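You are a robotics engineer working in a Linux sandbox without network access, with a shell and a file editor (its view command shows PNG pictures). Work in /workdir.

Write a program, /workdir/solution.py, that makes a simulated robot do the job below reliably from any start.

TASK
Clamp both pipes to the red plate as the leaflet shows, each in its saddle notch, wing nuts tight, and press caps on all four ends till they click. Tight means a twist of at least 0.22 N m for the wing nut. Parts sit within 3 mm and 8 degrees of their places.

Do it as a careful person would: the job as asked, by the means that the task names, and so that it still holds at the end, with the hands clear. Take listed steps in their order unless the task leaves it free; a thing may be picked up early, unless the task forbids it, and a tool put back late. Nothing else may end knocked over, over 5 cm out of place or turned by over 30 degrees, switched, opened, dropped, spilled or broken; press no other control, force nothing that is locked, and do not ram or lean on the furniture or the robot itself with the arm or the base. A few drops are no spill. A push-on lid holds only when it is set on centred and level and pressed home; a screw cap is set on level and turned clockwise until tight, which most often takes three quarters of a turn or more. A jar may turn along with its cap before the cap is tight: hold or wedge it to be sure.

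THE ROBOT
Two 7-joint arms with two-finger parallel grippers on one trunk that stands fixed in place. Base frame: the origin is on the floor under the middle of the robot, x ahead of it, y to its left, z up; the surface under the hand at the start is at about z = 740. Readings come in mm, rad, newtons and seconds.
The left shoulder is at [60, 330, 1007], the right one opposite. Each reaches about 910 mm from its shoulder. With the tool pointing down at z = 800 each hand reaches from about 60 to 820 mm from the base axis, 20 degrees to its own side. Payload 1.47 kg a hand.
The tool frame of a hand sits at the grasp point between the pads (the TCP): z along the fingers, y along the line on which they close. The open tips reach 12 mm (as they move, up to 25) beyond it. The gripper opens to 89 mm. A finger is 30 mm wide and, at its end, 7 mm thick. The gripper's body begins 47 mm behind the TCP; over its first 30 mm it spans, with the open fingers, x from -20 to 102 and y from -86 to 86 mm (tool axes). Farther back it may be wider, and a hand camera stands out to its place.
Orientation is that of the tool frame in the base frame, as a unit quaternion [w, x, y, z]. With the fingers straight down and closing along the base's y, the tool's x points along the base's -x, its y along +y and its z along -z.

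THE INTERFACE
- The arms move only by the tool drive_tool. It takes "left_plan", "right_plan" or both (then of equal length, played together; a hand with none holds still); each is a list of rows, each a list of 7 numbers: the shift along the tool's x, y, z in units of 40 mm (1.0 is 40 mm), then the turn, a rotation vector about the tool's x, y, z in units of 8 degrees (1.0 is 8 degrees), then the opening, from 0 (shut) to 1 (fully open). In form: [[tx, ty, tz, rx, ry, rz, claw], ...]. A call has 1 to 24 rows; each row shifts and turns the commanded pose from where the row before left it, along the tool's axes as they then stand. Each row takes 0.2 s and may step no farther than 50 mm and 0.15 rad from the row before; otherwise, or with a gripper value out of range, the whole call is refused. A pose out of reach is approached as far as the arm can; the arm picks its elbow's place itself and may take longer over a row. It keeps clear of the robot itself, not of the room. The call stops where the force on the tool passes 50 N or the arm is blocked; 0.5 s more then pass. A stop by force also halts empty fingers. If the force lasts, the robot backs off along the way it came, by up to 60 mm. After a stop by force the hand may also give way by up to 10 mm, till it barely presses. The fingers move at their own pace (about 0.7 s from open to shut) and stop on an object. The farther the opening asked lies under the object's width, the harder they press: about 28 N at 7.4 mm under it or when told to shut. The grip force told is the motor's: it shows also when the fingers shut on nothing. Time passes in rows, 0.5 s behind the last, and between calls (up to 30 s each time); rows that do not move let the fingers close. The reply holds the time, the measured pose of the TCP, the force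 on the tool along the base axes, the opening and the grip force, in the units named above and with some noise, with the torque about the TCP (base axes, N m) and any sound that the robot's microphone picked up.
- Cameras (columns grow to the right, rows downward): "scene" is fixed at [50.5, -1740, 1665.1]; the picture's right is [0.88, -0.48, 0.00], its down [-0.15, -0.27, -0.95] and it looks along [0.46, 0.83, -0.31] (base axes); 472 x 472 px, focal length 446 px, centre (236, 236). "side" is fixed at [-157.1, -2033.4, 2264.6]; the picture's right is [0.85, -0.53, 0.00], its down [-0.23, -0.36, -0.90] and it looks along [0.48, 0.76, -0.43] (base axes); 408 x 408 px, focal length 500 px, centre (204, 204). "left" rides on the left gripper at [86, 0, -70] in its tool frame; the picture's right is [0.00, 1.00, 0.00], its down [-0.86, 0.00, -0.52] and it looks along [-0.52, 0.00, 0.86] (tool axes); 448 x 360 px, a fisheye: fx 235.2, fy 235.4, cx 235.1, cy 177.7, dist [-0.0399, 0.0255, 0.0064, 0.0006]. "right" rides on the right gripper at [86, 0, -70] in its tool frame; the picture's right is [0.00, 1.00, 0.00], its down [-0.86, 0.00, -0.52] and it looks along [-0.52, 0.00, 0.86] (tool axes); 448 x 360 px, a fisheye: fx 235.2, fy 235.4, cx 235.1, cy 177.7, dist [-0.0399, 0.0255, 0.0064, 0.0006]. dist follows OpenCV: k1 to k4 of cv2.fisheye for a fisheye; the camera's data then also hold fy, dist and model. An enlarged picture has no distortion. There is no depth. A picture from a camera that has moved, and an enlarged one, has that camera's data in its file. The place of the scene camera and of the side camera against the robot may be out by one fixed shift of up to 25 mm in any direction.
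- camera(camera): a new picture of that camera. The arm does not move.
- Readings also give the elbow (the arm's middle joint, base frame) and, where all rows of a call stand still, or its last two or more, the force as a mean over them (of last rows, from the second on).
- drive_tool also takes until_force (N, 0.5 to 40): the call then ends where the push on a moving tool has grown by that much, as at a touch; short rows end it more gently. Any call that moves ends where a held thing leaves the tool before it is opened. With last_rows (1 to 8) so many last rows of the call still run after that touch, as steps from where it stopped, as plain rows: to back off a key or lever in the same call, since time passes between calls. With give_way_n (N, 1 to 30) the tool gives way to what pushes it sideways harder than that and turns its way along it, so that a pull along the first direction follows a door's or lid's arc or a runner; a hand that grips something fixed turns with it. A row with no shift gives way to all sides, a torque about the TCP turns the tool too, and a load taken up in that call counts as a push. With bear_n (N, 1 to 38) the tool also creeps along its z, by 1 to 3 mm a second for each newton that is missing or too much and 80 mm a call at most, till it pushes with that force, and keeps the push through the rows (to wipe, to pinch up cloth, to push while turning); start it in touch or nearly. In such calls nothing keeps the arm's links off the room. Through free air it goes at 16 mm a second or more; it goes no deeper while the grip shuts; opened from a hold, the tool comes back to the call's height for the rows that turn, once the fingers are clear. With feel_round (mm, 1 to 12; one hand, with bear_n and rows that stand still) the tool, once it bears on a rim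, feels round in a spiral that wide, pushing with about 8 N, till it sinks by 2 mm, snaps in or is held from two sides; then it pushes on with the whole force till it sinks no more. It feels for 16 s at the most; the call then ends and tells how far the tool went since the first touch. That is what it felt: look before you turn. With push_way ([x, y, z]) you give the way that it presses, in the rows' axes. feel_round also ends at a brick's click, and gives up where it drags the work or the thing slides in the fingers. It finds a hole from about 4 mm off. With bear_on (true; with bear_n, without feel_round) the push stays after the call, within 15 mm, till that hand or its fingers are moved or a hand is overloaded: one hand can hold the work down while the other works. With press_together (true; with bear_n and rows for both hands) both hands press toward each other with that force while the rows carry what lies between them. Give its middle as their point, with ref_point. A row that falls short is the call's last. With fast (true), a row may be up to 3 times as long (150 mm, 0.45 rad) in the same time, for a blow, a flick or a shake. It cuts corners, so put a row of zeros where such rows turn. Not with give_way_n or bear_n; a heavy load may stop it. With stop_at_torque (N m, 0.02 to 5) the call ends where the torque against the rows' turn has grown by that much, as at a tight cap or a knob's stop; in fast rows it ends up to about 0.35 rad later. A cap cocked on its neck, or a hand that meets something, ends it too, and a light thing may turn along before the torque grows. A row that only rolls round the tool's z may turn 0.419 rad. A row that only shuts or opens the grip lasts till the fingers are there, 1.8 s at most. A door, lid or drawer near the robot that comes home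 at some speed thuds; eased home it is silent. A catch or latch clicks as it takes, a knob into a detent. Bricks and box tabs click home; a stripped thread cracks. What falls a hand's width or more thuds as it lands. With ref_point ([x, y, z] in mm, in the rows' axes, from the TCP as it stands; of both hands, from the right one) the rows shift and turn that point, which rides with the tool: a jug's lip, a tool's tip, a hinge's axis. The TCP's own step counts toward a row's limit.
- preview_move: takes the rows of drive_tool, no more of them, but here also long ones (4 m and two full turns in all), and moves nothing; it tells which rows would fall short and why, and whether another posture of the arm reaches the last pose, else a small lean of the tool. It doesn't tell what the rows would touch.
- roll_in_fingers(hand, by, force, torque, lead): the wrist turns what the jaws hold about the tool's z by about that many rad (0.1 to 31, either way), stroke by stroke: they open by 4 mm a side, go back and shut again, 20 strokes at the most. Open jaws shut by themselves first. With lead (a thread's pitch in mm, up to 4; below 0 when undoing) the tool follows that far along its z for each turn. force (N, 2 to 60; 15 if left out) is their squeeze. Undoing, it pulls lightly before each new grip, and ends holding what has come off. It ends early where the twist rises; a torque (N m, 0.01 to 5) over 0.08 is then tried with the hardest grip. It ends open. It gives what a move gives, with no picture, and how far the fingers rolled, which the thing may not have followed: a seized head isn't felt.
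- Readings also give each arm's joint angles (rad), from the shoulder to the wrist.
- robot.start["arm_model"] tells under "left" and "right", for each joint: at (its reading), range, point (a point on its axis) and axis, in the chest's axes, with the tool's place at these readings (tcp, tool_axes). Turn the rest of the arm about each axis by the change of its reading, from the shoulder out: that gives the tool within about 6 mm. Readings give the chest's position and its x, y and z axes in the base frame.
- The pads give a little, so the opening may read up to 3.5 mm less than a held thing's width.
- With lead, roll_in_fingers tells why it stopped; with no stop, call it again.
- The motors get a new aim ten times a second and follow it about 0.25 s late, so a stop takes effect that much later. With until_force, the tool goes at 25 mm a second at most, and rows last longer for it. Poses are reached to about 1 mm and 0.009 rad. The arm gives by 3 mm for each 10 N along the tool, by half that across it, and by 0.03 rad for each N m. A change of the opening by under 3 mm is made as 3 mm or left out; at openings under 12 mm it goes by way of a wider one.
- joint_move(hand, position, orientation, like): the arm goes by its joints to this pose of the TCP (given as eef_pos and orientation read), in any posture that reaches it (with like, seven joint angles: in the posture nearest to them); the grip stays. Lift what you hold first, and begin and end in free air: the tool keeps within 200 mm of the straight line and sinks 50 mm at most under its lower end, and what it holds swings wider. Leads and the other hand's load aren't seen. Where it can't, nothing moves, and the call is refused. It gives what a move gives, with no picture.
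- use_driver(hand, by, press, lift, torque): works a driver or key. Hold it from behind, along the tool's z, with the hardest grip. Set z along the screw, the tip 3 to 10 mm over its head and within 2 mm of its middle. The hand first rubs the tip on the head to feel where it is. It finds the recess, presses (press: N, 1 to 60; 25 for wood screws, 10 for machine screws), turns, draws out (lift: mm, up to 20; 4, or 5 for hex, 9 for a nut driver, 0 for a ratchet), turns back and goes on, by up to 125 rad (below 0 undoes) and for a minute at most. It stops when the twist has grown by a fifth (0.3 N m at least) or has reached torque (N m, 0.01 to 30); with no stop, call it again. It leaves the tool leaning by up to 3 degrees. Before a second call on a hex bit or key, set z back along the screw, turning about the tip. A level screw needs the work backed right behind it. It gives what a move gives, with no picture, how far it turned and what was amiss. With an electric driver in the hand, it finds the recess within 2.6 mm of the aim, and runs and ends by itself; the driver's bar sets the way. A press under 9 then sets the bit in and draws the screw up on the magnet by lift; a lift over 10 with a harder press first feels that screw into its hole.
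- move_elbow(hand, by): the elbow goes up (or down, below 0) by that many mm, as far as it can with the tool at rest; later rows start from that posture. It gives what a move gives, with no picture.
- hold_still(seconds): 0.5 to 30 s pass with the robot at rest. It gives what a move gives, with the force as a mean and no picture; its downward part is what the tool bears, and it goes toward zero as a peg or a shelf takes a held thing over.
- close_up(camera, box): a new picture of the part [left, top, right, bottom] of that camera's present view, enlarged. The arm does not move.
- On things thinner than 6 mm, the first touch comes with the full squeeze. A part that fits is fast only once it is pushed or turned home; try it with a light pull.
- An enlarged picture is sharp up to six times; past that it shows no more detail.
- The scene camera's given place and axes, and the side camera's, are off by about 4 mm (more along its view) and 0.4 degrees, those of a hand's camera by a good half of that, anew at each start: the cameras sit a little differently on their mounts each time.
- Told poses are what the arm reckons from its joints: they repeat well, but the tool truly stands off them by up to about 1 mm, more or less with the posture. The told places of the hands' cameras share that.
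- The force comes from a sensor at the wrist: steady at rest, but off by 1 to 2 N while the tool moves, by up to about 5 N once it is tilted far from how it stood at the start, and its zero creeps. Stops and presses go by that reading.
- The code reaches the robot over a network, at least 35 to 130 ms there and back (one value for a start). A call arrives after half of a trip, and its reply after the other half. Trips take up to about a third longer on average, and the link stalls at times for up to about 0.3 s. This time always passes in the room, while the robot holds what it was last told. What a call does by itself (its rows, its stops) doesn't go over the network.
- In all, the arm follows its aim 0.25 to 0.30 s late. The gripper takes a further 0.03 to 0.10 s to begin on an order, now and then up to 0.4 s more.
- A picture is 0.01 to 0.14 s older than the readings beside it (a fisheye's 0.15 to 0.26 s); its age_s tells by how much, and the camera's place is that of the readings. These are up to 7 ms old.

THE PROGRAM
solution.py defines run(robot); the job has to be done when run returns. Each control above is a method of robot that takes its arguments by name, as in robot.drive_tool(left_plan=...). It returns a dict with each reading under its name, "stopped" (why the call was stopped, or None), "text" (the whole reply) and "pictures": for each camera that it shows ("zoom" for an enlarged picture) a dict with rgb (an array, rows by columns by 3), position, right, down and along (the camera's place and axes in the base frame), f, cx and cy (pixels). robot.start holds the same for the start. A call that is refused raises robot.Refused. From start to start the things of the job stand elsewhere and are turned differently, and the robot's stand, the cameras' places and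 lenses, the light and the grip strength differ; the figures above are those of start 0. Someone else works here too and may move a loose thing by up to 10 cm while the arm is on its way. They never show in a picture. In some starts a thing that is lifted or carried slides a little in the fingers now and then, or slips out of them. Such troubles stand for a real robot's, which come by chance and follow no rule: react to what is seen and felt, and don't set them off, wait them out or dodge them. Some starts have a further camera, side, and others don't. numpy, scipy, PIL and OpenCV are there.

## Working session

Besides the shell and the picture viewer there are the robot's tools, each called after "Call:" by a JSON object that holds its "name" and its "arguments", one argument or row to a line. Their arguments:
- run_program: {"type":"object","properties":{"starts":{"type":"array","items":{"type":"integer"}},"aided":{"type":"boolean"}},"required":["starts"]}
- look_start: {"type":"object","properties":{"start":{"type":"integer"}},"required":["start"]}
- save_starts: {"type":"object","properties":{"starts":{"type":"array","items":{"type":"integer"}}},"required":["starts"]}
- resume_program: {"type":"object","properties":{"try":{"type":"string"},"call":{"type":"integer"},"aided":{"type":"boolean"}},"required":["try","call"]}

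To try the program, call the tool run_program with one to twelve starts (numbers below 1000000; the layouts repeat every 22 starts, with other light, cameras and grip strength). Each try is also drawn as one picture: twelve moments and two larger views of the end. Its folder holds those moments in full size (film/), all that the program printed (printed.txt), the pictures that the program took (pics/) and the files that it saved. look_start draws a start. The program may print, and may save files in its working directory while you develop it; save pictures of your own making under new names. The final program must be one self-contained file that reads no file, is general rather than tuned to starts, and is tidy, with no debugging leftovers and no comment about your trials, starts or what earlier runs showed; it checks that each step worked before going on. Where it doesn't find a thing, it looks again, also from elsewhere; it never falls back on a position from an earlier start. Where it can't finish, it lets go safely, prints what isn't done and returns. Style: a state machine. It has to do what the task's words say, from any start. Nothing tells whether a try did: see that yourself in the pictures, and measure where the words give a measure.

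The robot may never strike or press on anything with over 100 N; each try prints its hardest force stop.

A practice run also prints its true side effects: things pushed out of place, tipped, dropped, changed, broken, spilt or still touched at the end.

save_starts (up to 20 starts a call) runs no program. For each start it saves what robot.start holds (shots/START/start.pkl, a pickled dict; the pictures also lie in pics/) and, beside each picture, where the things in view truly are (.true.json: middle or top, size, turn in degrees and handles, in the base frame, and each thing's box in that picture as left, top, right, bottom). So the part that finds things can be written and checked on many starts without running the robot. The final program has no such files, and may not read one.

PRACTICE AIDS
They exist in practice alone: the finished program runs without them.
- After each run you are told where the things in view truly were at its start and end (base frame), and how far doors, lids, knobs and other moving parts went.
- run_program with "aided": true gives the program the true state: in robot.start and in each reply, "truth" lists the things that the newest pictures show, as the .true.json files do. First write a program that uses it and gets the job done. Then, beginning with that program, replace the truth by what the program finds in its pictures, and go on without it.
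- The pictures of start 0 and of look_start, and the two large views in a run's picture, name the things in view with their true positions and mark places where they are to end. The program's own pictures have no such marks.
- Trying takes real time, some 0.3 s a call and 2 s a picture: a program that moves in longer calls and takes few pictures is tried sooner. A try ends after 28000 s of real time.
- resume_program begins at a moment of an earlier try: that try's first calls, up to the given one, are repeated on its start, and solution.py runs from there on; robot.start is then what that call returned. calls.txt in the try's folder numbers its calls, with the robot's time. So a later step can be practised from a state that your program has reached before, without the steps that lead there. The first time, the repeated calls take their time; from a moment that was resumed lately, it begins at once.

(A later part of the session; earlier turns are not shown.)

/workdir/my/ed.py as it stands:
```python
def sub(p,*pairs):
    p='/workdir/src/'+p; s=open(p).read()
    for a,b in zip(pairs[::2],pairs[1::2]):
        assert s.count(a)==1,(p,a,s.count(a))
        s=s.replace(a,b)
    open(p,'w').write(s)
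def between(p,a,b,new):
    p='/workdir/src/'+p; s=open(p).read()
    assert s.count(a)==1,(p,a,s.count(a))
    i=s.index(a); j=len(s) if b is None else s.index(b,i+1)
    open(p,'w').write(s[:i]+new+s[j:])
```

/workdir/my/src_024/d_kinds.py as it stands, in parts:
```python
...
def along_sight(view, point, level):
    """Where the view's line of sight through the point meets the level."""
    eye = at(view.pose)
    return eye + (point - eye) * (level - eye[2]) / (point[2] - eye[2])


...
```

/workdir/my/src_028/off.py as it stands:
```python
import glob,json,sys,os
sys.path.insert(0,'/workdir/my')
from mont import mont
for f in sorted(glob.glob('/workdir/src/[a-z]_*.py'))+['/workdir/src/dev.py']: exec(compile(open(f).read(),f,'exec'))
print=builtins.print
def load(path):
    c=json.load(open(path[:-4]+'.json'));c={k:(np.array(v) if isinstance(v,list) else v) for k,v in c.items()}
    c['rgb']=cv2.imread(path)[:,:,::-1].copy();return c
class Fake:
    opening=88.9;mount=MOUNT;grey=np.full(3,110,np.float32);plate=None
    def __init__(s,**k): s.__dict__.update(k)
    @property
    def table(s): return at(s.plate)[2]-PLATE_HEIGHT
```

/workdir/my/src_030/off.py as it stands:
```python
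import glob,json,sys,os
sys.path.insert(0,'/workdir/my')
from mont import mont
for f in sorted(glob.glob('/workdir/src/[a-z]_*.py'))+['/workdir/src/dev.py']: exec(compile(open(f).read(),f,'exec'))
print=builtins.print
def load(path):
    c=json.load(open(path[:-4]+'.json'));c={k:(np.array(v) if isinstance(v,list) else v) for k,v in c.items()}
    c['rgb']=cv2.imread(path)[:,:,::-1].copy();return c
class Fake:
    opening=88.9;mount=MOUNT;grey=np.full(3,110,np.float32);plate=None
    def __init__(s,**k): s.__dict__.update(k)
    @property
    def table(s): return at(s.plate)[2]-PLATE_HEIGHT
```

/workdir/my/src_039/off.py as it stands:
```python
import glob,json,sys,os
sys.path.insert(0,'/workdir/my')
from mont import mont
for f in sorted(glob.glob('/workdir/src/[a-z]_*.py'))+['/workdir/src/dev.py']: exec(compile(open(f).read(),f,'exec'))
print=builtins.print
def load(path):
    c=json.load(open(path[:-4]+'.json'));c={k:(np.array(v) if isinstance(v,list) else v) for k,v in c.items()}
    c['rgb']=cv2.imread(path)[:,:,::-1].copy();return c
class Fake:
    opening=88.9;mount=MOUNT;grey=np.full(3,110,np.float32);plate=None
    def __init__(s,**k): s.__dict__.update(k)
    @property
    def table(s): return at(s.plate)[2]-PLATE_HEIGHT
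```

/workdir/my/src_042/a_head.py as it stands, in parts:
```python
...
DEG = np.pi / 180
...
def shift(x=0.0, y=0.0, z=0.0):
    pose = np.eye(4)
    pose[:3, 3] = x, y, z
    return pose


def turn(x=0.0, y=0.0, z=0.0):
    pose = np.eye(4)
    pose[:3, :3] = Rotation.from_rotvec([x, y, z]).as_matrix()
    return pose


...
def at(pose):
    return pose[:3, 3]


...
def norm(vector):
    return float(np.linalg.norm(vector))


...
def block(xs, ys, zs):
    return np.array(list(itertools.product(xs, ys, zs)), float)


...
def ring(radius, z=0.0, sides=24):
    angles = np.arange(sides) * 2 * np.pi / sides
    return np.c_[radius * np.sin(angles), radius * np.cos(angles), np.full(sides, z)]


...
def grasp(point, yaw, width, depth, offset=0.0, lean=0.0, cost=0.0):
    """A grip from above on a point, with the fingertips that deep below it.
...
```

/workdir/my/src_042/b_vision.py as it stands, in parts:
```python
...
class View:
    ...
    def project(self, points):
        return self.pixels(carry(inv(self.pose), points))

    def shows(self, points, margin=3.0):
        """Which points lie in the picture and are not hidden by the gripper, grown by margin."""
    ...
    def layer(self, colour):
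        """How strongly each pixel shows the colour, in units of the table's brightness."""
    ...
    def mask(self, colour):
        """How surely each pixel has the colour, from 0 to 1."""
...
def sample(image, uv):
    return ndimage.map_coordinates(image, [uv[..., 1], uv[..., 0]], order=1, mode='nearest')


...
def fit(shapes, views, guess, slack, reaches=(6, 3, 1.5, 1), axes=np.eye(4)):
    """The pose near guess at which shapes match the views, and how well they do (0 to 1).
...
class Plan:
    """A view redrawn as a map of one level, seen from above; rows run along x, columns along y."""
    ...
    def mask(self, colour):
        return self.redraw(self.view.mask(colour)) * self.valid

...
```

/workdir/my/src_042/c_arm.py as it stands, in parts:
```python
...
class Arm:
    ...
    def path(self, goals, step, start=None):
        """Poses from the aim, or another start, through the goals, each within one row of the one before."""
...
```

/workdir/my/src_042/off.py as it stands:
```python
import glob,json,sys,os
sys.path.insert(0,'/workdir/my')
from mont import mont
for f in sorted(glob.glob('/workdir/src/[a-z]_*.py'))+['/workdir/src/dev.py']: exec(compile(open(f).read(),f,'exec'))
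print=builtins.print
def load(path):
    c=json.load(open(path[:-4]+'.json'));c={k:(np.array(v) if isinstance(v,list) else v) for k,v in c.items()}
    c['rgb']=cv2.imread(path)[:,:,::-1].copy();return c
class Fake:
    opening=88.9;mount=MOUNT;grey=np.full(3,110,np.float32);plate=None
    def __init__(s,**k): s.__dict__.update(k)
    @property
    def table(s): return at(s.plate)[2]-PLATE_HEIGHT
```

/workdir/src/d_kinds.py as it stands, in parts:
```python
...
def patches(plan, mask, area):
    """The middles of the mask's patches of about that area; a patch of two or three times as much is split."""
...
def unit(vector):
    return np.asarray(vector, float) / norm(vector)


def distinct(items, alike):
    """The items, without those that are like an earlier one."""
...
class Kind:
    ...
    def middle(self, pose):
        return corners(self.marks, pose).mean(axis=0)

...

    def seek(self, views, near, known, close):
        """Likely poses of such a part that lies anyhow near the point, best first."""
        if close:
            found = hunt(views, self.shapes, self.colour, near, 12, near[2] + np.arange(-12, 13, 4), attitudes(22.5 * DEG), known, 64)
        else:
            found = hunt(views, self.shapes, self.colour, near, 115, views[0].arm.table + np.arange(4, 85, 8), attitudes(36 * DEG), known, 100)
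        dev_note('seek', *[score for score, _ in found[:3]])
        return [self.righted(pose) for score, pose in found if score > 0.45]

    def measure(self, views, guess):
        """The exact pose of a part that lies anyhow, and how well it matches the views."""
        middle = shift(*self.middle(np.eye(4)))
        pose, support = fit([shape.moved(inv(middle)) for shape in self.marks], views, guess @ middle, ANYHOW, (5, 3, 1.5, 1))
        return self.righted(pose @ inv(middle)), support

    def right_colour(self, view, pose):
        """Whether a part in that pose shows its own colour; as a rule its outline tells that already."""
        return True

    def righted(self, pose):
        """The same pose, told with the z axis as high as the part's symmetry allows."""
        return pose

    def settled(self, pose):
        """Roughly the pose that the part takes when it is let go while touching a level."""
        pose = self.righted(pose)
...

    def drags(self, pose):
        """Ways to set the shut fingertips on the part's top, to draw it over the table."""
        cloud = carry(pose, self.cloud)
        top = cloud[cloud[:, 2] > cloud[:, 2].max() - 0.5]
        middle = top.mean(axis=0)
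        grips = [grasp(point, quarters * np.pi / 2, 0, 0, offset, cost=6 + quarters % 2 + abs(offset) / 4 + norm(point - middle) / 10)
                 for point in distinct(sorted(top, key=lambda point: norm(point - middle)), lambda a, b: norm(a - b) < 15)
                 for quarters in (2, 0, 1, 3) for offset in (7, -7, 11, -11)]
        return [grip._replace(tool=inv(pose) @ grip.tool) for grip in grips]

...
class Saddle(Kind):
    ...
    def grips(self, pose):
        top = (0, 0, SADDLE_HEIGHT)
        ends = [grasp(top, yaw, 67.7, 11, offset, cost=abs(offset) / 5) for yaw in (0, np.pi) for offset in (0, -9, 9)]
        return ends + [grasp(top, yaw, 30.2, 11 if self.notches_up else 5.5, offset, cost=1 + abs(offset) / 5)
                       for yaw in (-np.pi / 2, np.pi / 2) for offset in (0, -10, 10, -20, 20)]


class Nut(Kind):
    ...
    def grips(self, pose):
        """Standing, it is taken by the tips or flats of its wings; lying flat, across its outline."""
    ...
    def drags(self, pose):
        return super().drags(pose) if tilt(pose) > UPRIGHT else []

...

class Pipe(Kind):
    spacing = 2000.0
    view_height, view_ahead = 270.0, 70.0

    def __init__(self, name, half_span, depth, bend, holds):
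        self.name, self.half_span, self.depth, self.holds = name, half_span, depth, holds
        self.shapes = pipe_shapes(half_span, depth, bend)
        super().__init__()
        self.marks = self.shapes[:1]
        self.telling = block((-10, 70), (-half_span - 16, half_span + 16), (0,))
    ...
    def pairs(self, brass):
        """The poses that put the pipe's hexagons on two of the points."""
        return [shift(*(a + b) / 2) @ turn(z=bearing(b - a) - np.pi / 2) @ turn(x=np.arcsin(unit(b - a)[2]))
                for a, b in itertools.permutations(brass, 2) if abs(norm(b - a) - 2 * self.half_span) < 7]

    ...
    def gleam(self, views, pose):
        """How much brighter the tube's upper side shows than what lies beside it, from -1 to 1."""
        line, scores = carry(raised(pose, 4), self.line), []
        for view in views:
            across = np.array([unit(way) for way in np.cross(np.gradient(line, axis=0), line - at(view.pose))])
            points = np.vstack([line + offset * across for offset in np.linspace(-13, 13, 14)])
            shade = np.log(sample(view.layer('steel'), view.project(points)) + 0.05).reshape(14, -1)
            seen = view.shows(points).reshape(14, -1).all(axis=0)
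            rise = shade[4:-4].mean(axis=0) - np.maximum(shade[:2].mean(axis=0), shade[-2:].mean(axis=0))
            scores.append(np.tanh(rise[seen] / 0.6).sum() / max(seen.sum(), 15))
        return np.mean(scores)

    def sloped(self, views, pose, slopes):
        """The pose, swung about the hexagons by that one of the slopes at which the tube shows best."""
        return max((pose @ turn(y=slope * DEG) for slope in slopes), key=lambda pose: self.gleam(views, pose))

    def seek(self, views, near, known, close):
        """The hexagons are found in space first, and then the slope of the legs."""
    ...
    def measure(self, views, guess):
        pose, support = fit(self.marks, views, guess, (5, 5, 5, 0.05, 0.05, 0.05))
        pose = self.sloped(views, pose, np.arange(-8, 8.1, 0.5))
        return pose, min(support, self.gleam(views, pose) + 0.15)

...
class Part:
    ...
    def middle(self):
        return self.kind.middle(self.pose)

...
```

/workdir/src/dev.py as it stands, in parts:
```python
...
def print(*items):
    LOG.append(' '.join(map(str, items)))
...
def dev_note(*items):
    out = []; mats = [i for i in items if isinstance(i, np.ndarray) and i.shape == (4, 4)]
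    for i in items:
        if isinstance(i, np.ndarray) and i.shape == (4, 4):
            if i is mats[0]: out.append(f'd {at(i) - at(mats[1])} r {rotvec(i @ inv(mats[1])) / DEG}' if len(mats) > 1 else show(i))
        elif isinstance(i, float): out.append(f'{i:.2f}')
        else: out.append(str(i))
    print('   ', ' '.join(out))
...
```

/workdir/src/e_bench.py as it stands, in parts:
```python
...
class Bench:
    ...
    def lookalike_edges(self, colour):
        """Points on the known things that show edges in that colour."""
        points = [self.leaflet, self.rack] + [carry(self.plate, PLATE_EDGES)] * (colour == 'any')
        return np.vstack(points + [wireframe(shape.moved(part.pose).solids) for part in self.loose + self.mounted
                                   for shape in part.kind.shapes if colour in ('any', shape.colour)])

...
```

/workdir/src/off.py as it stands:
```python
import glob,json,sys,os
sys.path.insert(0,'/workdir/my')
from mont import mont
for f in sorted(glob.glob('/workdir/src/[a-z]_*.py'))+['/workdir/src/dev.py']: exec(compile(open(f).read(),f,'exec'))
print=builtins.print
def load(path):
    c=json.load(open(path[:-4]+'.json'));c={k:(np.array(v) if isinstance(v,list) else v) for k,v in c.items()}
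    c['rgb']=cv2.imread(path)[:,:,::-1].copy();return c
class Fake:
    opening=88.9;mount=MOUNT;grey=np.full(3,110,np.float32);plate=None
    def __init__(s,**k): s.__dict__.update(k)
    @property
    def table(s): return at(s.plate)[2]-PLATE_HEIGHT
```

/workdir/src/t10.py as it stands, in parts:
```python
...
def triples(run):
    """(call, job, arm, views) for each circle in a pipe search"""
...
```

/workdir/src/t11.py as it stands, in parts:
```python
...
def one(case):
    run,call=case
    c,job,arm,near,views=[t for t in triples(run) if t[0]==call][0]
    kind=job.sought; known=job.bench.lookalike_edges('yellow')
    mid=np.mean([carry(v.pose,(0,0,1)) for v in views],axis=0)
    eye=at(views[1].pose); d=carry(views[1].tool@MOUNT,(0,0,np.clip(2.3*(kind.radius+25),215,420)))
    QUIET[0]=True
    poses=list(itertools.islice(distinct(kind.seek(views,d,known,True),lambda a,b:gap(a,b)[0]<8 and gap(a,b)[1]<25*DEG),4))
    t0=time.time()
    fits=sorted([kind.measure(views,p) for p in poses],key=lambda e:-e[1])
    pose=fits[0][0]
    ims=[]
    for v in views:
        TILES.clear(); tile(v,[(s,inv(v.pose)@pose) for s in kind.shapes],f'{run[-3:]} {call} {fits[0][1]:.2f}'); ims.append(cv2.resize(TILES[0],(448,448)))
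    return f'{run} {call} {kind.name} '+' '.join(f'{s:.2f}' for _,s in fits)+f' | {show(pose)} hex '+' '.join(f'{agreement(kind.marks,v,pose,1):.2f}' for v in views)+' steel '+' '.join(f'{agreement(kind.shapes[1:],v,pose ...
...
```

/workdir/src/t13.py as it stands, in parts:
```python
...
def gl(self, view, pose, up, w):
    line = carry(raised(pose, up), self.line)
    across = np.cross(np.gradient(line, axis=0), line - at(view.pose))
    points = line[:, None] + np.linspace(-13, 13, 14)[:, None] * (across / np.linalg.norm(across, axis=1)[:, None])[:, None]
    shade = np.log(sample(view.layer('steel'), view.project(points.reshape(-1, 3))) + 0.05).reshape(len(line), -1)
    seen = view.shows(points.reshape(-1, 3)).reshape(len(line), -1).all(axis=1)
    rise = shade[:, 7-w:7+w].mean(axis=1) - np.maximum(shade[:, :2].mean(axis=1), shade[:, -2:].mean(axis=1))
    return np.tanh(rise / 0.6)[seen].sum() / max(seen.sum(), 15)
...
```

```bash
cd /workdir/src; cat > t12.py <<'E'
exec(open('t10.py').read().split("if __name__")[0])
rows=[]
for run,call in (('046_start205',265),('046_start205',361),('046_start206',208),('046_start206',356)):
    c,job,arm,near,views=[t for t in triples(run) if t[0]==call][0]
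    rows.append(np.hstack([cv2.resize(cv2.cvtColor(np.uint8(np.clip(v.rgb*(255 if v.rgb.max()<=1.5 else 1),0,255)),cv2.COLOR_RGB2BGR),(448,448)) for v in views]))
cv2.imwrite('/workdir/my/a.png',np.vstack(rows[:2])); cv2.imwrite('/workdir/my/b.png',np.vstack(rows[2:]))
E
python3 t12.py
```

```text
(no output)
```

View /workdir/my/a.png

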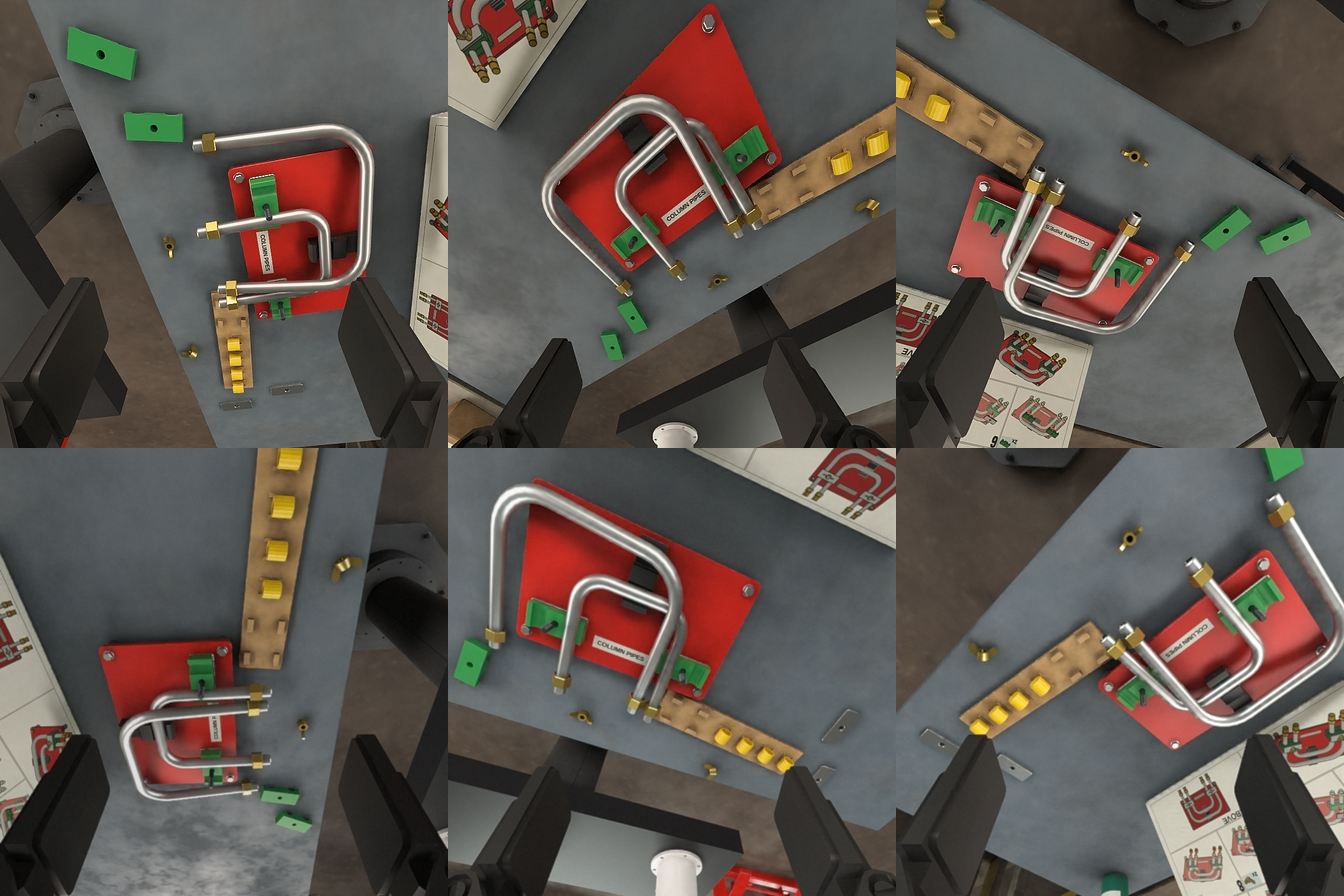

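View /workdir/my/b.png

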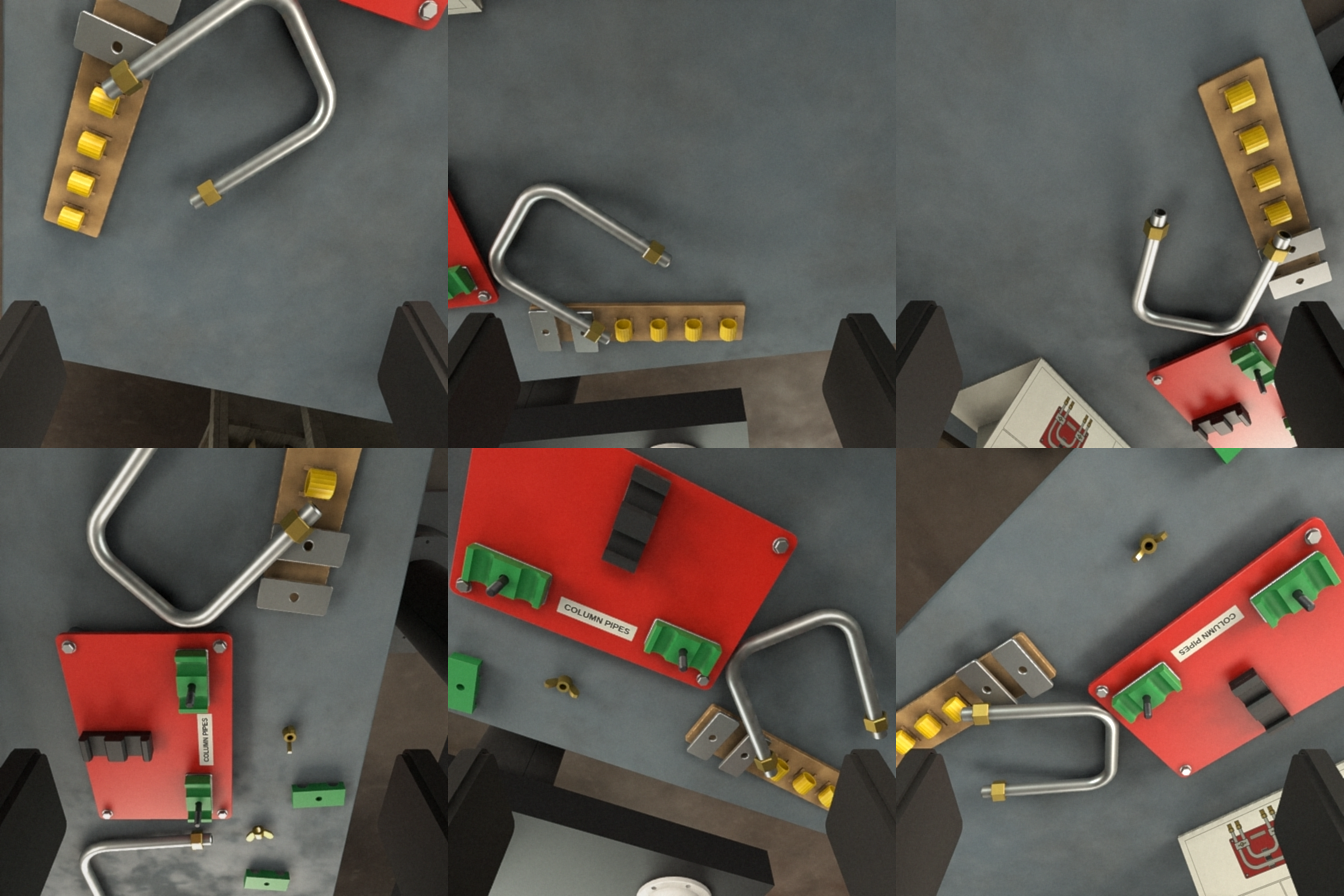

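```bash
cd /workdir/src; cp -r /workdir/src /workdir/my/src_046; sed -n 1,40p d_kinds.py; grep -n "^def grid\|^def ring\|^def sample\|^def along_sight" -A9 b_vision.py a_head.py | cut -d- -f3- | head -80; cat off.py | head -50
```

```text
# ---------------------------------------------------------------- the kinds of parts

# The doubt in a part's shift and turn.
ON_A_LEVEL = (6, 6, 1, 1e-6, 1e-6, 0.15)
ANYHOW = (5, 5, 5, 0.2, 0.2, 0.2)


def patches(plan, mask, area):
    """The middles of the mask's patches of about that area; a patch of two or three times as much is split."""
    labels, count = ndimage.label(mask > 0.5)
    shares = np.bincount(labels.ravel(), minlength=count + 1) * plan.cell ** 2 / area
    middles = []
    for label in 1 + np.flatnonzero((shares[1:] > 0.3) & (shares[1:] < 3.5)):
        points = plan.points[labels == label]
        along = points @ np.linalg.eigh(np.cov(points.T))[1][:, -1]
        pieces = np.array_split(points[along.argsort()], max(1, int(shares[label] + 0.25)))
        middles += [piece.mean(axis=0) for piece in pieces]
    return middles


def bearing(vector):
    return np.arctan2(vector[1], vector[0])


def unit(vector):
    return np.asarray(vector, float) / norm(vector)


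def distinct(items, alike):
    """The items, without those that are like an earlier one."""
    kept = []
    for item in items:
        if not any(alike(item, other) for other in kept):
            kept.append(item)
            yield item


class Kind:
b_vision.py:91:def along_sight(view, points, level):
    """Where the view's lines of sight through the points meet the level."""
    eye = at(view.pose)
    return eye + (points - eye) * (level - eye[2]) / (points[..., 2:] - eye[2])


def ramp(values, zero, one):
    return np.clip((values - zero) / (one - zero), 0, 1)


b_vision.py:101:def sample(image, uv):
    return ndimage.map_coordinates(image, [uv[..., 1], uv[..., 0]], order=1, mode='nearest')


def silhouette(view, shape, seen):
    """Points on the shape's outline, in its own frame, and their outward normals in the picture.

    seen is the shape's pose in the camera's frame.
    """
    covered = np.zeros(view.rgb.shape[:2], np.uint8)

a_head.py:137:def grid(xs, ys, z, pitch):
    """Points that cover a level rectangle."""
    return block(*(np.linspace(*span, int(np.ptp(span) / pitch) + 2) for span in (xs, ys)), (z,))


a_head.py:142:def ring(radius, z=0.0, sides=24):
    angles = np.arange(sides) * 2 * np.pi / sides
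    return np.c_[radius * np.sin(angles), radius * np.cos(angles), np.full(sides, z)]


def rod(radius, low, high, sides=24):
    return np.r_[ring(radius, low, sides), ring(radius, high, sides)]


ALONG_X = turn(y=np.pi / 2)
import glob,json,sys,os
sys.path.insert(0,'/workdir/my')
from mont import mont
for f in sorted(glob.glob('/workdir/src/[a-z]_*.py'))+['/workdir/src/dev.py']: exec(compile(open(f).read(),f,'exec'))
print=builtins.print
def load(path):
    c=json.load(open(path[:-4]+'.json'));c={k:(np.array(v) if isinstance(v,list) else v) for k,v in c.items()}
    c['rgb']=cv2.imread(path)[:,:,::-1].copy();return c
class Fake:
    opening=88.9;mount=MOUNT;grey=np.full(3,110,np.float32);plate=None
    def __init__(s,**k): s.__dict__.update(k)
    @property
    def table(s): return at(s.plate)[2]-PLATE_HEIGHT
```

```bash
cd /workdir/src; python3 - <<'E'
import sys; sys.path.insert(0,'/workdir/my')
from ed import *
between('d_kinds.py', '    def seek(self, views, near, known, close):\n        """The hexagons are found in space first', '    def measure(self, views, guess):\n        pose, support = fit(self.marks, views, guess, (5, 5, 5, 0.05',
'''    def seek(self, views, near, known, close):
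        """One hexagon is found in space, then the other a span away, and then the slope of the legs."""
        def brass_among(points):
            votes = np.mean([sample(mask, view.project(points)) for view, mask in zip(views, masks)], axis=0)
            return [points[index] for index in np.argsort(-votes) if votes[index] > 0.4 and points[index, 2] > table + 7]

        def apart(points, most):
            return list(itertools.islice(distinct(points, lambda a, b: norm(a - b) < 10), most))

        table, others, firsts = views[0].arm.table, cKDTree(known), []
        masks = [cv2.GaussianBlur(view.mask('yellow'), (0, 0), 6 * view.focal[0] / norm(at(view.pose) - near))
                 for view in views]
        for view in views:
            plan = Plan(view, table + 35, near[:2] - 260, near[:2] + 260, 1.5)
            for point in patches(plan, plan.mask('yellow'), 400):
                firsts += brass_among(along_sight(view, point, table + np.arange(8, 100.0)[:, None]))[:1]
        firsts = [point for point in firsts if others.query(point)[0] > 12]
        span = 2 * self.half_span * np.vstack([ring(np.cos(rise), np.sin(rise), 480) for rise in np.arange(-40, 41) * DEG])
        poses = [self.sloped(views, pose, range(-42, 43, 3)) for first in apart(firsts and brass_among(np.array(firsts)), 8)
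                 for second in apart(brass_among(first + span), 6) for pose in self.pairs([first, second])]
        found = sorted(((self.gleam(views, pose), pose) for pose in poses), key=lambda entry: -entry[0])
        dev_note('seek', len(firsts), len(poses), *[float(score) for score, _ in found[:4]])
        return [pose for score, pose in found if score > 0.15]

''')
sub('d_kinds.py', "across = np.array([unit(way) for way in np.cross(np.gradient(line, axis=0), line - at(view.pose))])",
 "across = np.cross(np.gradient(line, axis=0), line - at(view.pose))\n            across /= np.linalg.norm(across, axis=1, keepdims=True)")
E
sed -i "s/^CASES=\[/CASES=[('046_start205',265),('046_start205',361),('046_start206',208),('046_start206',356),/" t11.py
sed -i "s/t0=time.time()\$/pass/; s/    QUIET\[0\]=True/    QUIET[0]=True; t0=time.time()/" t11.py
python3 t11.py 0 1 2 3
```

```text
    seek 6 16 0.73 0.59 0.57 0.56
    seek 5 22 0.68 0.65 0.64 0.60
    seek 3 12 -0.03 -0.03 -0.03 -0.04
    seek 7 22 0.76 0.74 0.73 0.73
    seek 3 10 0.47 0.40 0.37 0.33
    seek 6 20 0.83 0.81 0.74 0.70
    seek 8 24 0.68 0.66 0.63 0.58
    seek 6 20 0.52 0.47 0.47 0.42
    seek 6 24 0.63 0.63 0.58 0.55
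    seek 5 20 0.48 0.45 0.42 0.41
    seek 1 12 -0.00 -0.00 -0.00 -0.00
    seek 6 24 0.70 0.70 0.64 0.61
    seek 6 20 0.55 0.55 0.51 0.50
    seek 5 18 0.60 0.60 0.59 0.58
    seek 5 22 0.82 0.74 0.68 0.67
    seek 3 12 0.57 0.50 0.48 0.44
    seek 9 60 0.51 0.49 0.48 0.46multiprocessing.pool.RemoteTraceback: 
"""
Traceback (most recent call last):
  File "/workdir/src/t11.py", line 15, in one
    pose=fits[0][0]
         ~~~~^^^
IndexError: list index out of range
"""

The above exception was the direct cause of the following exception:

Traceback (most recent call last):
  File "/workdir/src/t11.py", line 21, in <module>
    with Pool(8) as p: R=p.map(one,CASES)
                         ~~~~~^^^^^^^^^^^
IndexError: list index out of range
```

```bash
cd /workdir/src; python3 - <<'E'
s=open('t11.py').read()
s=s.replace("    poses=list(","    if run.startswith('046'): d=near\n    poses=list(")
s=s.replace("    pose=fits[0][0]\n","    if not fits: return f'{run} {call} none {near.round()}',np.zeros((448,1344,3),np.uint8)\n    pose=fits[0][0]\n")
open('t11.py','w').write(s)
E
python3 t11.py 0 1 2 3 | grep -v "^    seek"
```

```text
046_start205 265 outer pipe 0.76 0.71 0.52 | [499.16  12.49 768.75] rv [-8.72 -6.51 -2.24] hex 0.84 0.83 0.56 steel 0.39 0.61 0.50 13.8s
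046_start205 361 outer pipe 0.63 0.63 | [500.18  12.26 768.69] rv [-8.49 -7.71 -2.33] hex 0.33 0.81 0.73 steel 0.42 0.53 0.54 11.8s
046_start206 208 none [ 537. -402.  770.]
046_start206 356 none [ 477. -141.  770.]
041_start210 210 outer pipe 0.77 | [476.03 131.85 784.75] rv [-13.33   4.41   1.34] hex 0.51 0.93 0.87 steel 0.31 0.42 0.14 20.2s
041_start210 319 outer pipe 0.80 0.78 | [476.14 131.91 784.43] rv [-13.2    4.96   1.17] hex 0.59 0.93 0.87 steel 0.35 0.48 0.23 20.0s
041_start211 220 inner pipe 0.70 0.64 | [ 588.56 -325.7   751.59] rv [ 0.05  1.46 -2.1 ] hex 0.61 0.93 0.69 steel 0.68 0.46 0.24 13.2s
041_start213 311 inner pipe 0.79 0.79 0.78 | [484.54 122.82 754.32] rv [ -3.34 -10.09 -48.05] hex 0.67 0.97 0.89 steel 0.47 0.25 0.19 12.4s
041_start213 372 inner pipe 0.81 0.48 | [488.08 -50.   791.75] rv [2.76 0.25 0.26] hex 0.71 1.00 0.88 steel 0.33 0.28 0.27 17.1s
041_start214 258 outer pipe 0.79 0.45 | [ 439.95 -149.53  784.67] rv [ 0.   -0.26  0.37] hex 0.59 0.95 0.72 steel 0.30 0.39 0.56 19.1s
041_start215 301 outer pipe 0.86 0.83 | [540.8  101.54 783.  ] rv [-7.39  8.36 -1.71] hex 0.59 0.93 0.85 steel 0.45 0.42 0.25 19.0s
041_start215 350 outer pipe 0.75 0.75 0.74 | [539.94 101.53 780.59] rv [-7.29  8.17 -1.75] hex 0.82 0.88 0.56 steel 0.52 0.21 0.47 19.6s
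041_start217 288 inner pipe 0.72 | [ 424.91 -160.57  755.64] rv [ 1.25 -8.49 46.3 ] hex 0.90 0.98 0.70 steel 0.10 0.40 0.22 23.7s
041_start217 354 inner pipe 0.82 0.82 | [438.84  -0.02 791.01] rv [-2.93  1.93 -0.77] hex 0.73 0.93 0.89 steel 0.26 0.36 0.33 13.4s
041_start218 274 outer pipe 0.65 0.47 | [528.33 107.4  778.61] rv [-13.84   0.8   -3.98] hex 0.95 0.80 0.65 steel 0.16 0.30 0.06 13.6s
041_start218 386 outer pipe 0.74 0.74 | [528.33 107.5  778.55] rv [-13.79   2.58  -4.19] hex 0.97 0.83 0.63 steel 0.27 0.45 0.39 13.2s
041_start219 267 outer pipe 0.72 0.70 0.41 | [547.41  30.49 770.74] rv [-9.29 -5.31  0.53] hex 0.72 0.86 0.93 steel 0.26 0.40 0.20 8.2s
```

```bash
cd /workdir/src; cat > t13.py <<'E'
exec(open('t10.py').read().split("if __name__")[0])
run,call=sys.argv[1],int(sys.argv[2])
c,job,arm,near,views=[t for t in triples(run) if t[0]==call][0]
table=arm.table; known=job.bench.lookalike_edges('yellow'); others=cKDTree(known)
masks = [cv2.GaussianBlur(view.mask('yellow'), (0, 0), 6 * view.focal[0] / norm(at(view.pose) - near)) for view in views]
for view in views:
    plan = Plan(view, table + 35, near[:2] - 260, near[:2] + 260, 1.5)
    for point in patches(plan, plan.mask('yellow'), 400):
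        s=along_sight(view, point, table + np.arange(8, 100.0)[:, None])
        v=np.array([sample(m,o.project(s)) for o,m in zip(views,masks)]); k=v.mean(0).argmax()
        print(s[k].round(), v[:,k].round(2), others.query(s[k])[0].round())
    print()
cv2.imwrite('/workdir/my/a.png',np.hstack([np.uint8(cv2.resize(v.mask('yellow'),(448,448))*255) for v in views]))
print([(p.kind.name,p.middle.round()) for p in job.bench.loose])
E
python3 t13.py 046_start206 208
```

```text
Traceback (most recent call last):
  File "/workdir/src/t13.py", line 11, in <module>
    print(s[k].round(), v[:,k].round(2), others.query(s[k])[0].round())
                                         ^^^^^^^^^^^^^^^^^^^^^^^^^^^
AttributeError: 'float' object has no attribute 'round'
```

```bash
cd /workdir/src; sed -i 's/others.query(s\[k\])\[0\].round()/round(others.query(s[k])[0])/' t13.py; python3 t13.py 046_start206 208
```

```text
[ 410. -245.  759.] [0.61 0.3  0.24] 13
[ 509. -374.  766.] [0.82 0.66 0.63] 90

[ 405. -243.  757.] [0.63 0.31 0.24] 11
[ 433. -279.  748.] [0.   0.31 0.28] 3
[ 512. -377.  767.] [0.77 0.7  0.65] 94

[ 512. -375.  768.] [0.78 0.68 0.69] 93

[('cover plate', array([ 412., -219.,  760.])), ('cover plate', array([ 406., -267.,  760.])), ('outer pipe', array([506., 251., 751.])), ('upper saddle', array([355.,  61., 749.])), ('wing nut', array([430., 138., 748.])), ('wing nut', array([402., -41., 748.])), ('upper saddle', array([414., 250., 749.])), ('cap', array([ 385., -404.,  757.])), ('cap', array([ 391., -361.,  757.])), ('cap', array([ 398., -318.,  757.])), ('cap', array([ 379., -448.,  757.]))]
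```

View /workdir/my/a.png

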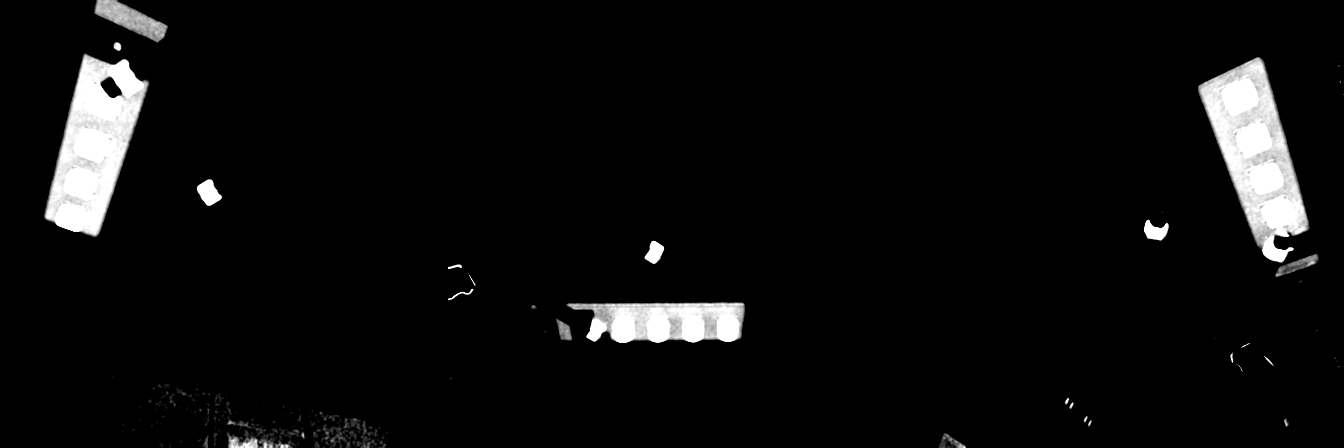

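```bash
cd /workdir/src; grep -n "def shows" -A14 b_vision.py; grep -n "def project" -A14 b_vision.py; grep -n "gleam\|sloped" *.py | grep -v "^t"
```

```text
39:    def shows(self, points, margin=3.0):
40-        """Which points lie in the picture and are not hidden by the gripper, grown by margin."""
41-        uv = self.project(points)
42-        seen = ((uv > 3) & (uv < self.size - 4)).all(axis=1)
43-        eye = at(self.arm.mount)
44-        rays = carry(inv(self.tool), points) - eye
45-        rays[rays == 0] = 1e-9
46-        for low, high in sight_boxes(self.opening):
47-            a, b = (low - margin - eye) / rays, (high + margin - eye) / rays
48-            enter, leave = np.minimum(a, b).max(axis=1), np.maximum(a, b).min(axis=1)
49-            seen &= (enter > leave) | (enter > 1) | (leave < 0)
50-        return seen
51-
52-    def behind_plate(self, points):
53-        """Which points the plate hides."""
36:    def project(self, points):
37-        return self.pixels(carry(inv(self.pose), points))
38-
39-    def shows(self, points, margin=3.0):
40-        """Which points lie in the picture and are not hidden by the gripper, grown by margin."""
41-        uv = self.project(points)
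42-        seen = ((uv > 3) & (uv < self.size - 4)).all(axis=1)
43-        eye = at(self.arm.mount)
44-        rays = carry(inv(self.tool), points) - eye
45-        rays[rays == 0] = 1e-9
46-        for low, high in sight_boxes(self.opening):
47-            a, b = (low - margin - eye) / rays, (high + margin - eye) / rays
48-            enter, leave = np.minimum(a, b).max(axis=1), np.maximum(a, b).min(axis=1)
49-            seen &= (enter > leave) | (enter > 1) | (leave < 0)
50-        return seen
d_kinds.py:366:    def gleam(self, views, pose):
d_kinds.py:379:    def sloped(self, views, pose, slopes):
d_kinds.py:381:        return max((pose @ turn(y=slope * DEG) for slope in slopes), key=lambda pose: self.gleam(views, pose))
d_kinds.py:401:        poses = [self.sloped(views, pose, range(-42, 43, 3)) for first in apart(firsts and brass_among(np.array(firsts)), 8)
d_kinds.py:403:        found = sorted(((self.gleam(views, pose), pose) for pose in poses), key=lambda entry: -entry[0])
d_kinds.py:409:        pose = self.sloped(views, pose, np.arange(-8, 8.1, 0.5))
d_kinds.py:410:        return pose, min(support, self.gleam(views, pose) + 0.15)
```

```bash
cd /workdir/src; python3 - <<'E'
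import sys; sys.path.insert(0,'/workdir/my')
from ed import *
between('d_kinds.py', '    def gleam(self, views, pose):', '    def drags(self, pose):\n        return []\n\n    def grips(self, pose):\n        return [grasp((x, side',
'''    def seek(self, views, near, known, close):
        """A hexagon is found in space, then the leg behind it, and then how the pipe is swung round that leg."""
        table, others, brass = views[0].arm.table, cKDTree(known), []
        masks = [cv2.GaussianBlur(view.mask('yellow'), (0, 0), 6 * view.focal[0] / norm(at(view.pose) - near))
                 for view in views]
        for view in views:
            plan = Plan(view, table + 35, near[:2] - 260, near[:2] + 260, 1.5)
            for point in patches(plan, plan.mask('yellow'), 400):
                sight = along_sight(view, point, table + np.arange(8, 100.0)[:, None])
                votes = np.mean([sample(mask, other.project(sight)) for other, mask in zip(views, masks)], axis=0)
                brass.append((votes.max(), sight[votes.argmax()]))
        brass = [point for votes, point in sorted(brass, key=lambda entry: -entry[0])
                 if votes > 0.4 and others.query(point)[0] > 12]
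        swings = [way @ turn(x=roll * DEG) @ shift(y=side * self.half_span) for side in (1, -1)
                  for way in pointings((-2, 0, 2), (-4, -2, 0, 2, 4)) for roll in range(-45, 46, 3)]
        found, ways = [], pointings(range(0, 360, 3), range(-42, 43, 4))
        for hexagon in distinct(brass, lambda a, b: norm(a - b) < 12):
            _, leg = gleaming(views, shift(*hexagon) @ ways, block(range(16, 96, 8), (0,), (0,)))
            found.append(gleaming(views, leg @ swings, self.line))
        dev_note('seek', len(found), *sorted(float(score) for score, _ in found)[::-1][:4])
        return [pose for score, pose in sorted(found, key=lambda entry: -entry[0]) if score > 0.25]

    def measure(self, views, guess):
        pose, support = fit(self.marks, views, guess, (5, 5, 5, 0.05, 0.05, 0.05))
        gleam, pose = gleaming(views, pose @ pointings((0,), np.arange(-8, 8.1, 0.5)), self.line)
        return pose, min(support, gleam + 0.15)

''')
sub('d_kinds.py', 'class Pipe(Kind):\n', '''def pointings(yaws, slopes):
    return np.array([turn(z=yaw * DEG) @ turn(y=slope * DEG) for yaw in yaws for slope in slopes])


def gleaming(views, poses, line):
    """How well the line shows as a tube that is brighter than what lies beside it, from -1 to 1, and in which pose best."""
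    lines, scores = line @ poses[:, :3, :3].transpose(0, 2, 1) + poses[:, None, :3, 3] + (0, 0, 4), 0
    for view in views:
        across = np.cross(np.gradient(lines, axis=1), lines - at(view.pose))
        across /= np.linalg.norm(across, axis=2, keepdims=True)
        strands = [(lines + offset * across).reshape(-1, 3) for offset in np.linspace(-13, 13, 14)]
        shade = np.log([sample(view.layer('steel'), view.project(strand)) + 0.05 for strand in strands])
        rise = shade[4:-4].mean(axis=0) - np.maximum(shade[:2].mean(axis=0), shade[-2:].mean(axis=0))
        seen = (view.shows(strands[0]) & view.shows(strands[-1])).reshape(len(poses), -1)
        scores += (np.tanh(rise / 0.6).reshape(seen.shape) * seen).sum(axis=1) / np.maximum(seen.sum(axis=1), 0.4 * len(line))
    return scores.max() / len(views), poses[scores.argmax()]


class Pipe(Kind):
''')
E
python3 t11.py 0 1 2 3
```

```text
    seek 3 0.74 0.03 0.03
    seek 2 0.76 0.70
    seek 1 0.62
    seek 2 0.61 0.50
    seek 1 0.61
    seek 2 0.82 0.81
    seek 2 0.75 0.69
    seek 2 0.80 0.32
    seek 2 0.65 0.28
    seek 2 0.45 0.15
    seek 1 0.72
    seek 2 0.69 0.69
    seek 2 0.59 0.32
    seek 2 0.56 0.31
    seek 5 0.49 0.48 0.06 0.03
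    seek 3 0.70 0.55 0.03
    seek 2 0.50 0.50
046_start205 265 outer pipe 0.75 | [499.16  12.46 768.74] rv [-8.7  -6.71 -2.23] hex 0.84 0.83 0.56 steel 0.40 0.58 0.54 11.0s
046_start205 361 outer pipe 0.63 | [500.17  12.26 768.68] rv [-8.49 -7.53 -2.34] hex 0.33 0.81 0.73 steel 0.44 0.57 0.54 11.6s
046_start206 208 inner pipe 0.74 | [ 462.84 -331.4   767.45] rv [ 1.8   7.75 47.32] hex 0.83 0.72 0.65 steel 0.33 0.33 0.40 7.9s
046_start206 356 inner pipe 0.80 | [ 463.79 -331.3   768.62] rv [ 1.31  9.03 47.21] hex 0.81 0.75 0.68 steel 0.27 0.43 0.48 15.1s
041_start210 210 outer pipe 0.77 0.46 | [476.03 131.86 784.72] rv [-13.33   4.13   1.36] hex 0.53 0.93 0.87 steel 0.26 0.36 0.09 18.6s
041_start210 319 outer pipe 0.79 0.78 | [476.14 131.91 784.43] rv [-13.2    4.61   1.22] hex 0.59 0.93 0.89 steel 0.38 0.46 0.23 25.6s
041_start211 220 inner pipe 0.70 | [ 588.66 -325.7   751.6 ] rv [ 0.05  1.71 -2.09] hex 0.62 0.93 0.69 steel 0.60 0.46 0.25 11.5s
041_start213 311 inner pipe 0.73 0.34 | [484.54 122.81 754.32] rv [ -2.55  -8.32 -48.07] hex 0.66 0.95 0.91 steel 0.36 0.26 0.18 12.3s
041_start213 372 inner pipe 0.81 | [488.08 -50.   791.75] rv [2.75 3.76 0.34] hex 0.71 0.98 0.88 steel 0.27 0.22 0.49 12.1s
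041_start214 258 outer pipe 0.78 | [ 439.34 -149.58  784.94] rv [-0.02 -0.58  0.52] hex 0.56 0.97 0.89 steel 0.24 0.35 0.56 18.5s
041_start215 301 outer pipe 0.82 0.33 | [540.77 101.52 782.96] rv [-7.45  8.28 -1.69] hex 0.62 0.93 0.85 steel 0.49 0.42 0.24 19.7s
041_start215 350 outer pipe 0.75 | [539.95 101.53 780.58] rv [-7.28  8.07 -1.74] hex 0.82 0.88 0.53 steel 0.52 0.21 0.48 18.2s
041_start217 288 inner pipe 0.66 | [ 424.91 -160.57  755.63] rv [ 0.83 -7.5  46.3 ] hex 0.90 0.98 0.71 steel 0.07 0.36 0.22 20.5s
041_start217 354 inner pipe 0.82 | [438.85  -0.02 791.  ] rv [-2.93  1.87 -0.77] hex 0.73 0.93 0.89 steel 0.25 0.36 0.33 13.9s
041_start218 274 outer pipe 0.60 | [528.33 107.39 778.61] rv [-13.78   2.33  -4.16] hex 0.97 0.80 0.61 steel 0.21 0.44 0.28 13.1s
041_start218 386 outer pipe 0.74 0.74 | [528.34 107.5  778.58] rv [-13.79   2.58  -4.2 ] hex 0.97 0.83 0.63 steel 0.28 0.46 0.39 12.9s
041_start219 267 outer pipe 0.65 | [547.4  30.5 770.7] rv [-9.3  -3.88  0.43] hex 0.72 0.86 0.92 steel 0.17 0.35 0.14 8.3s
```

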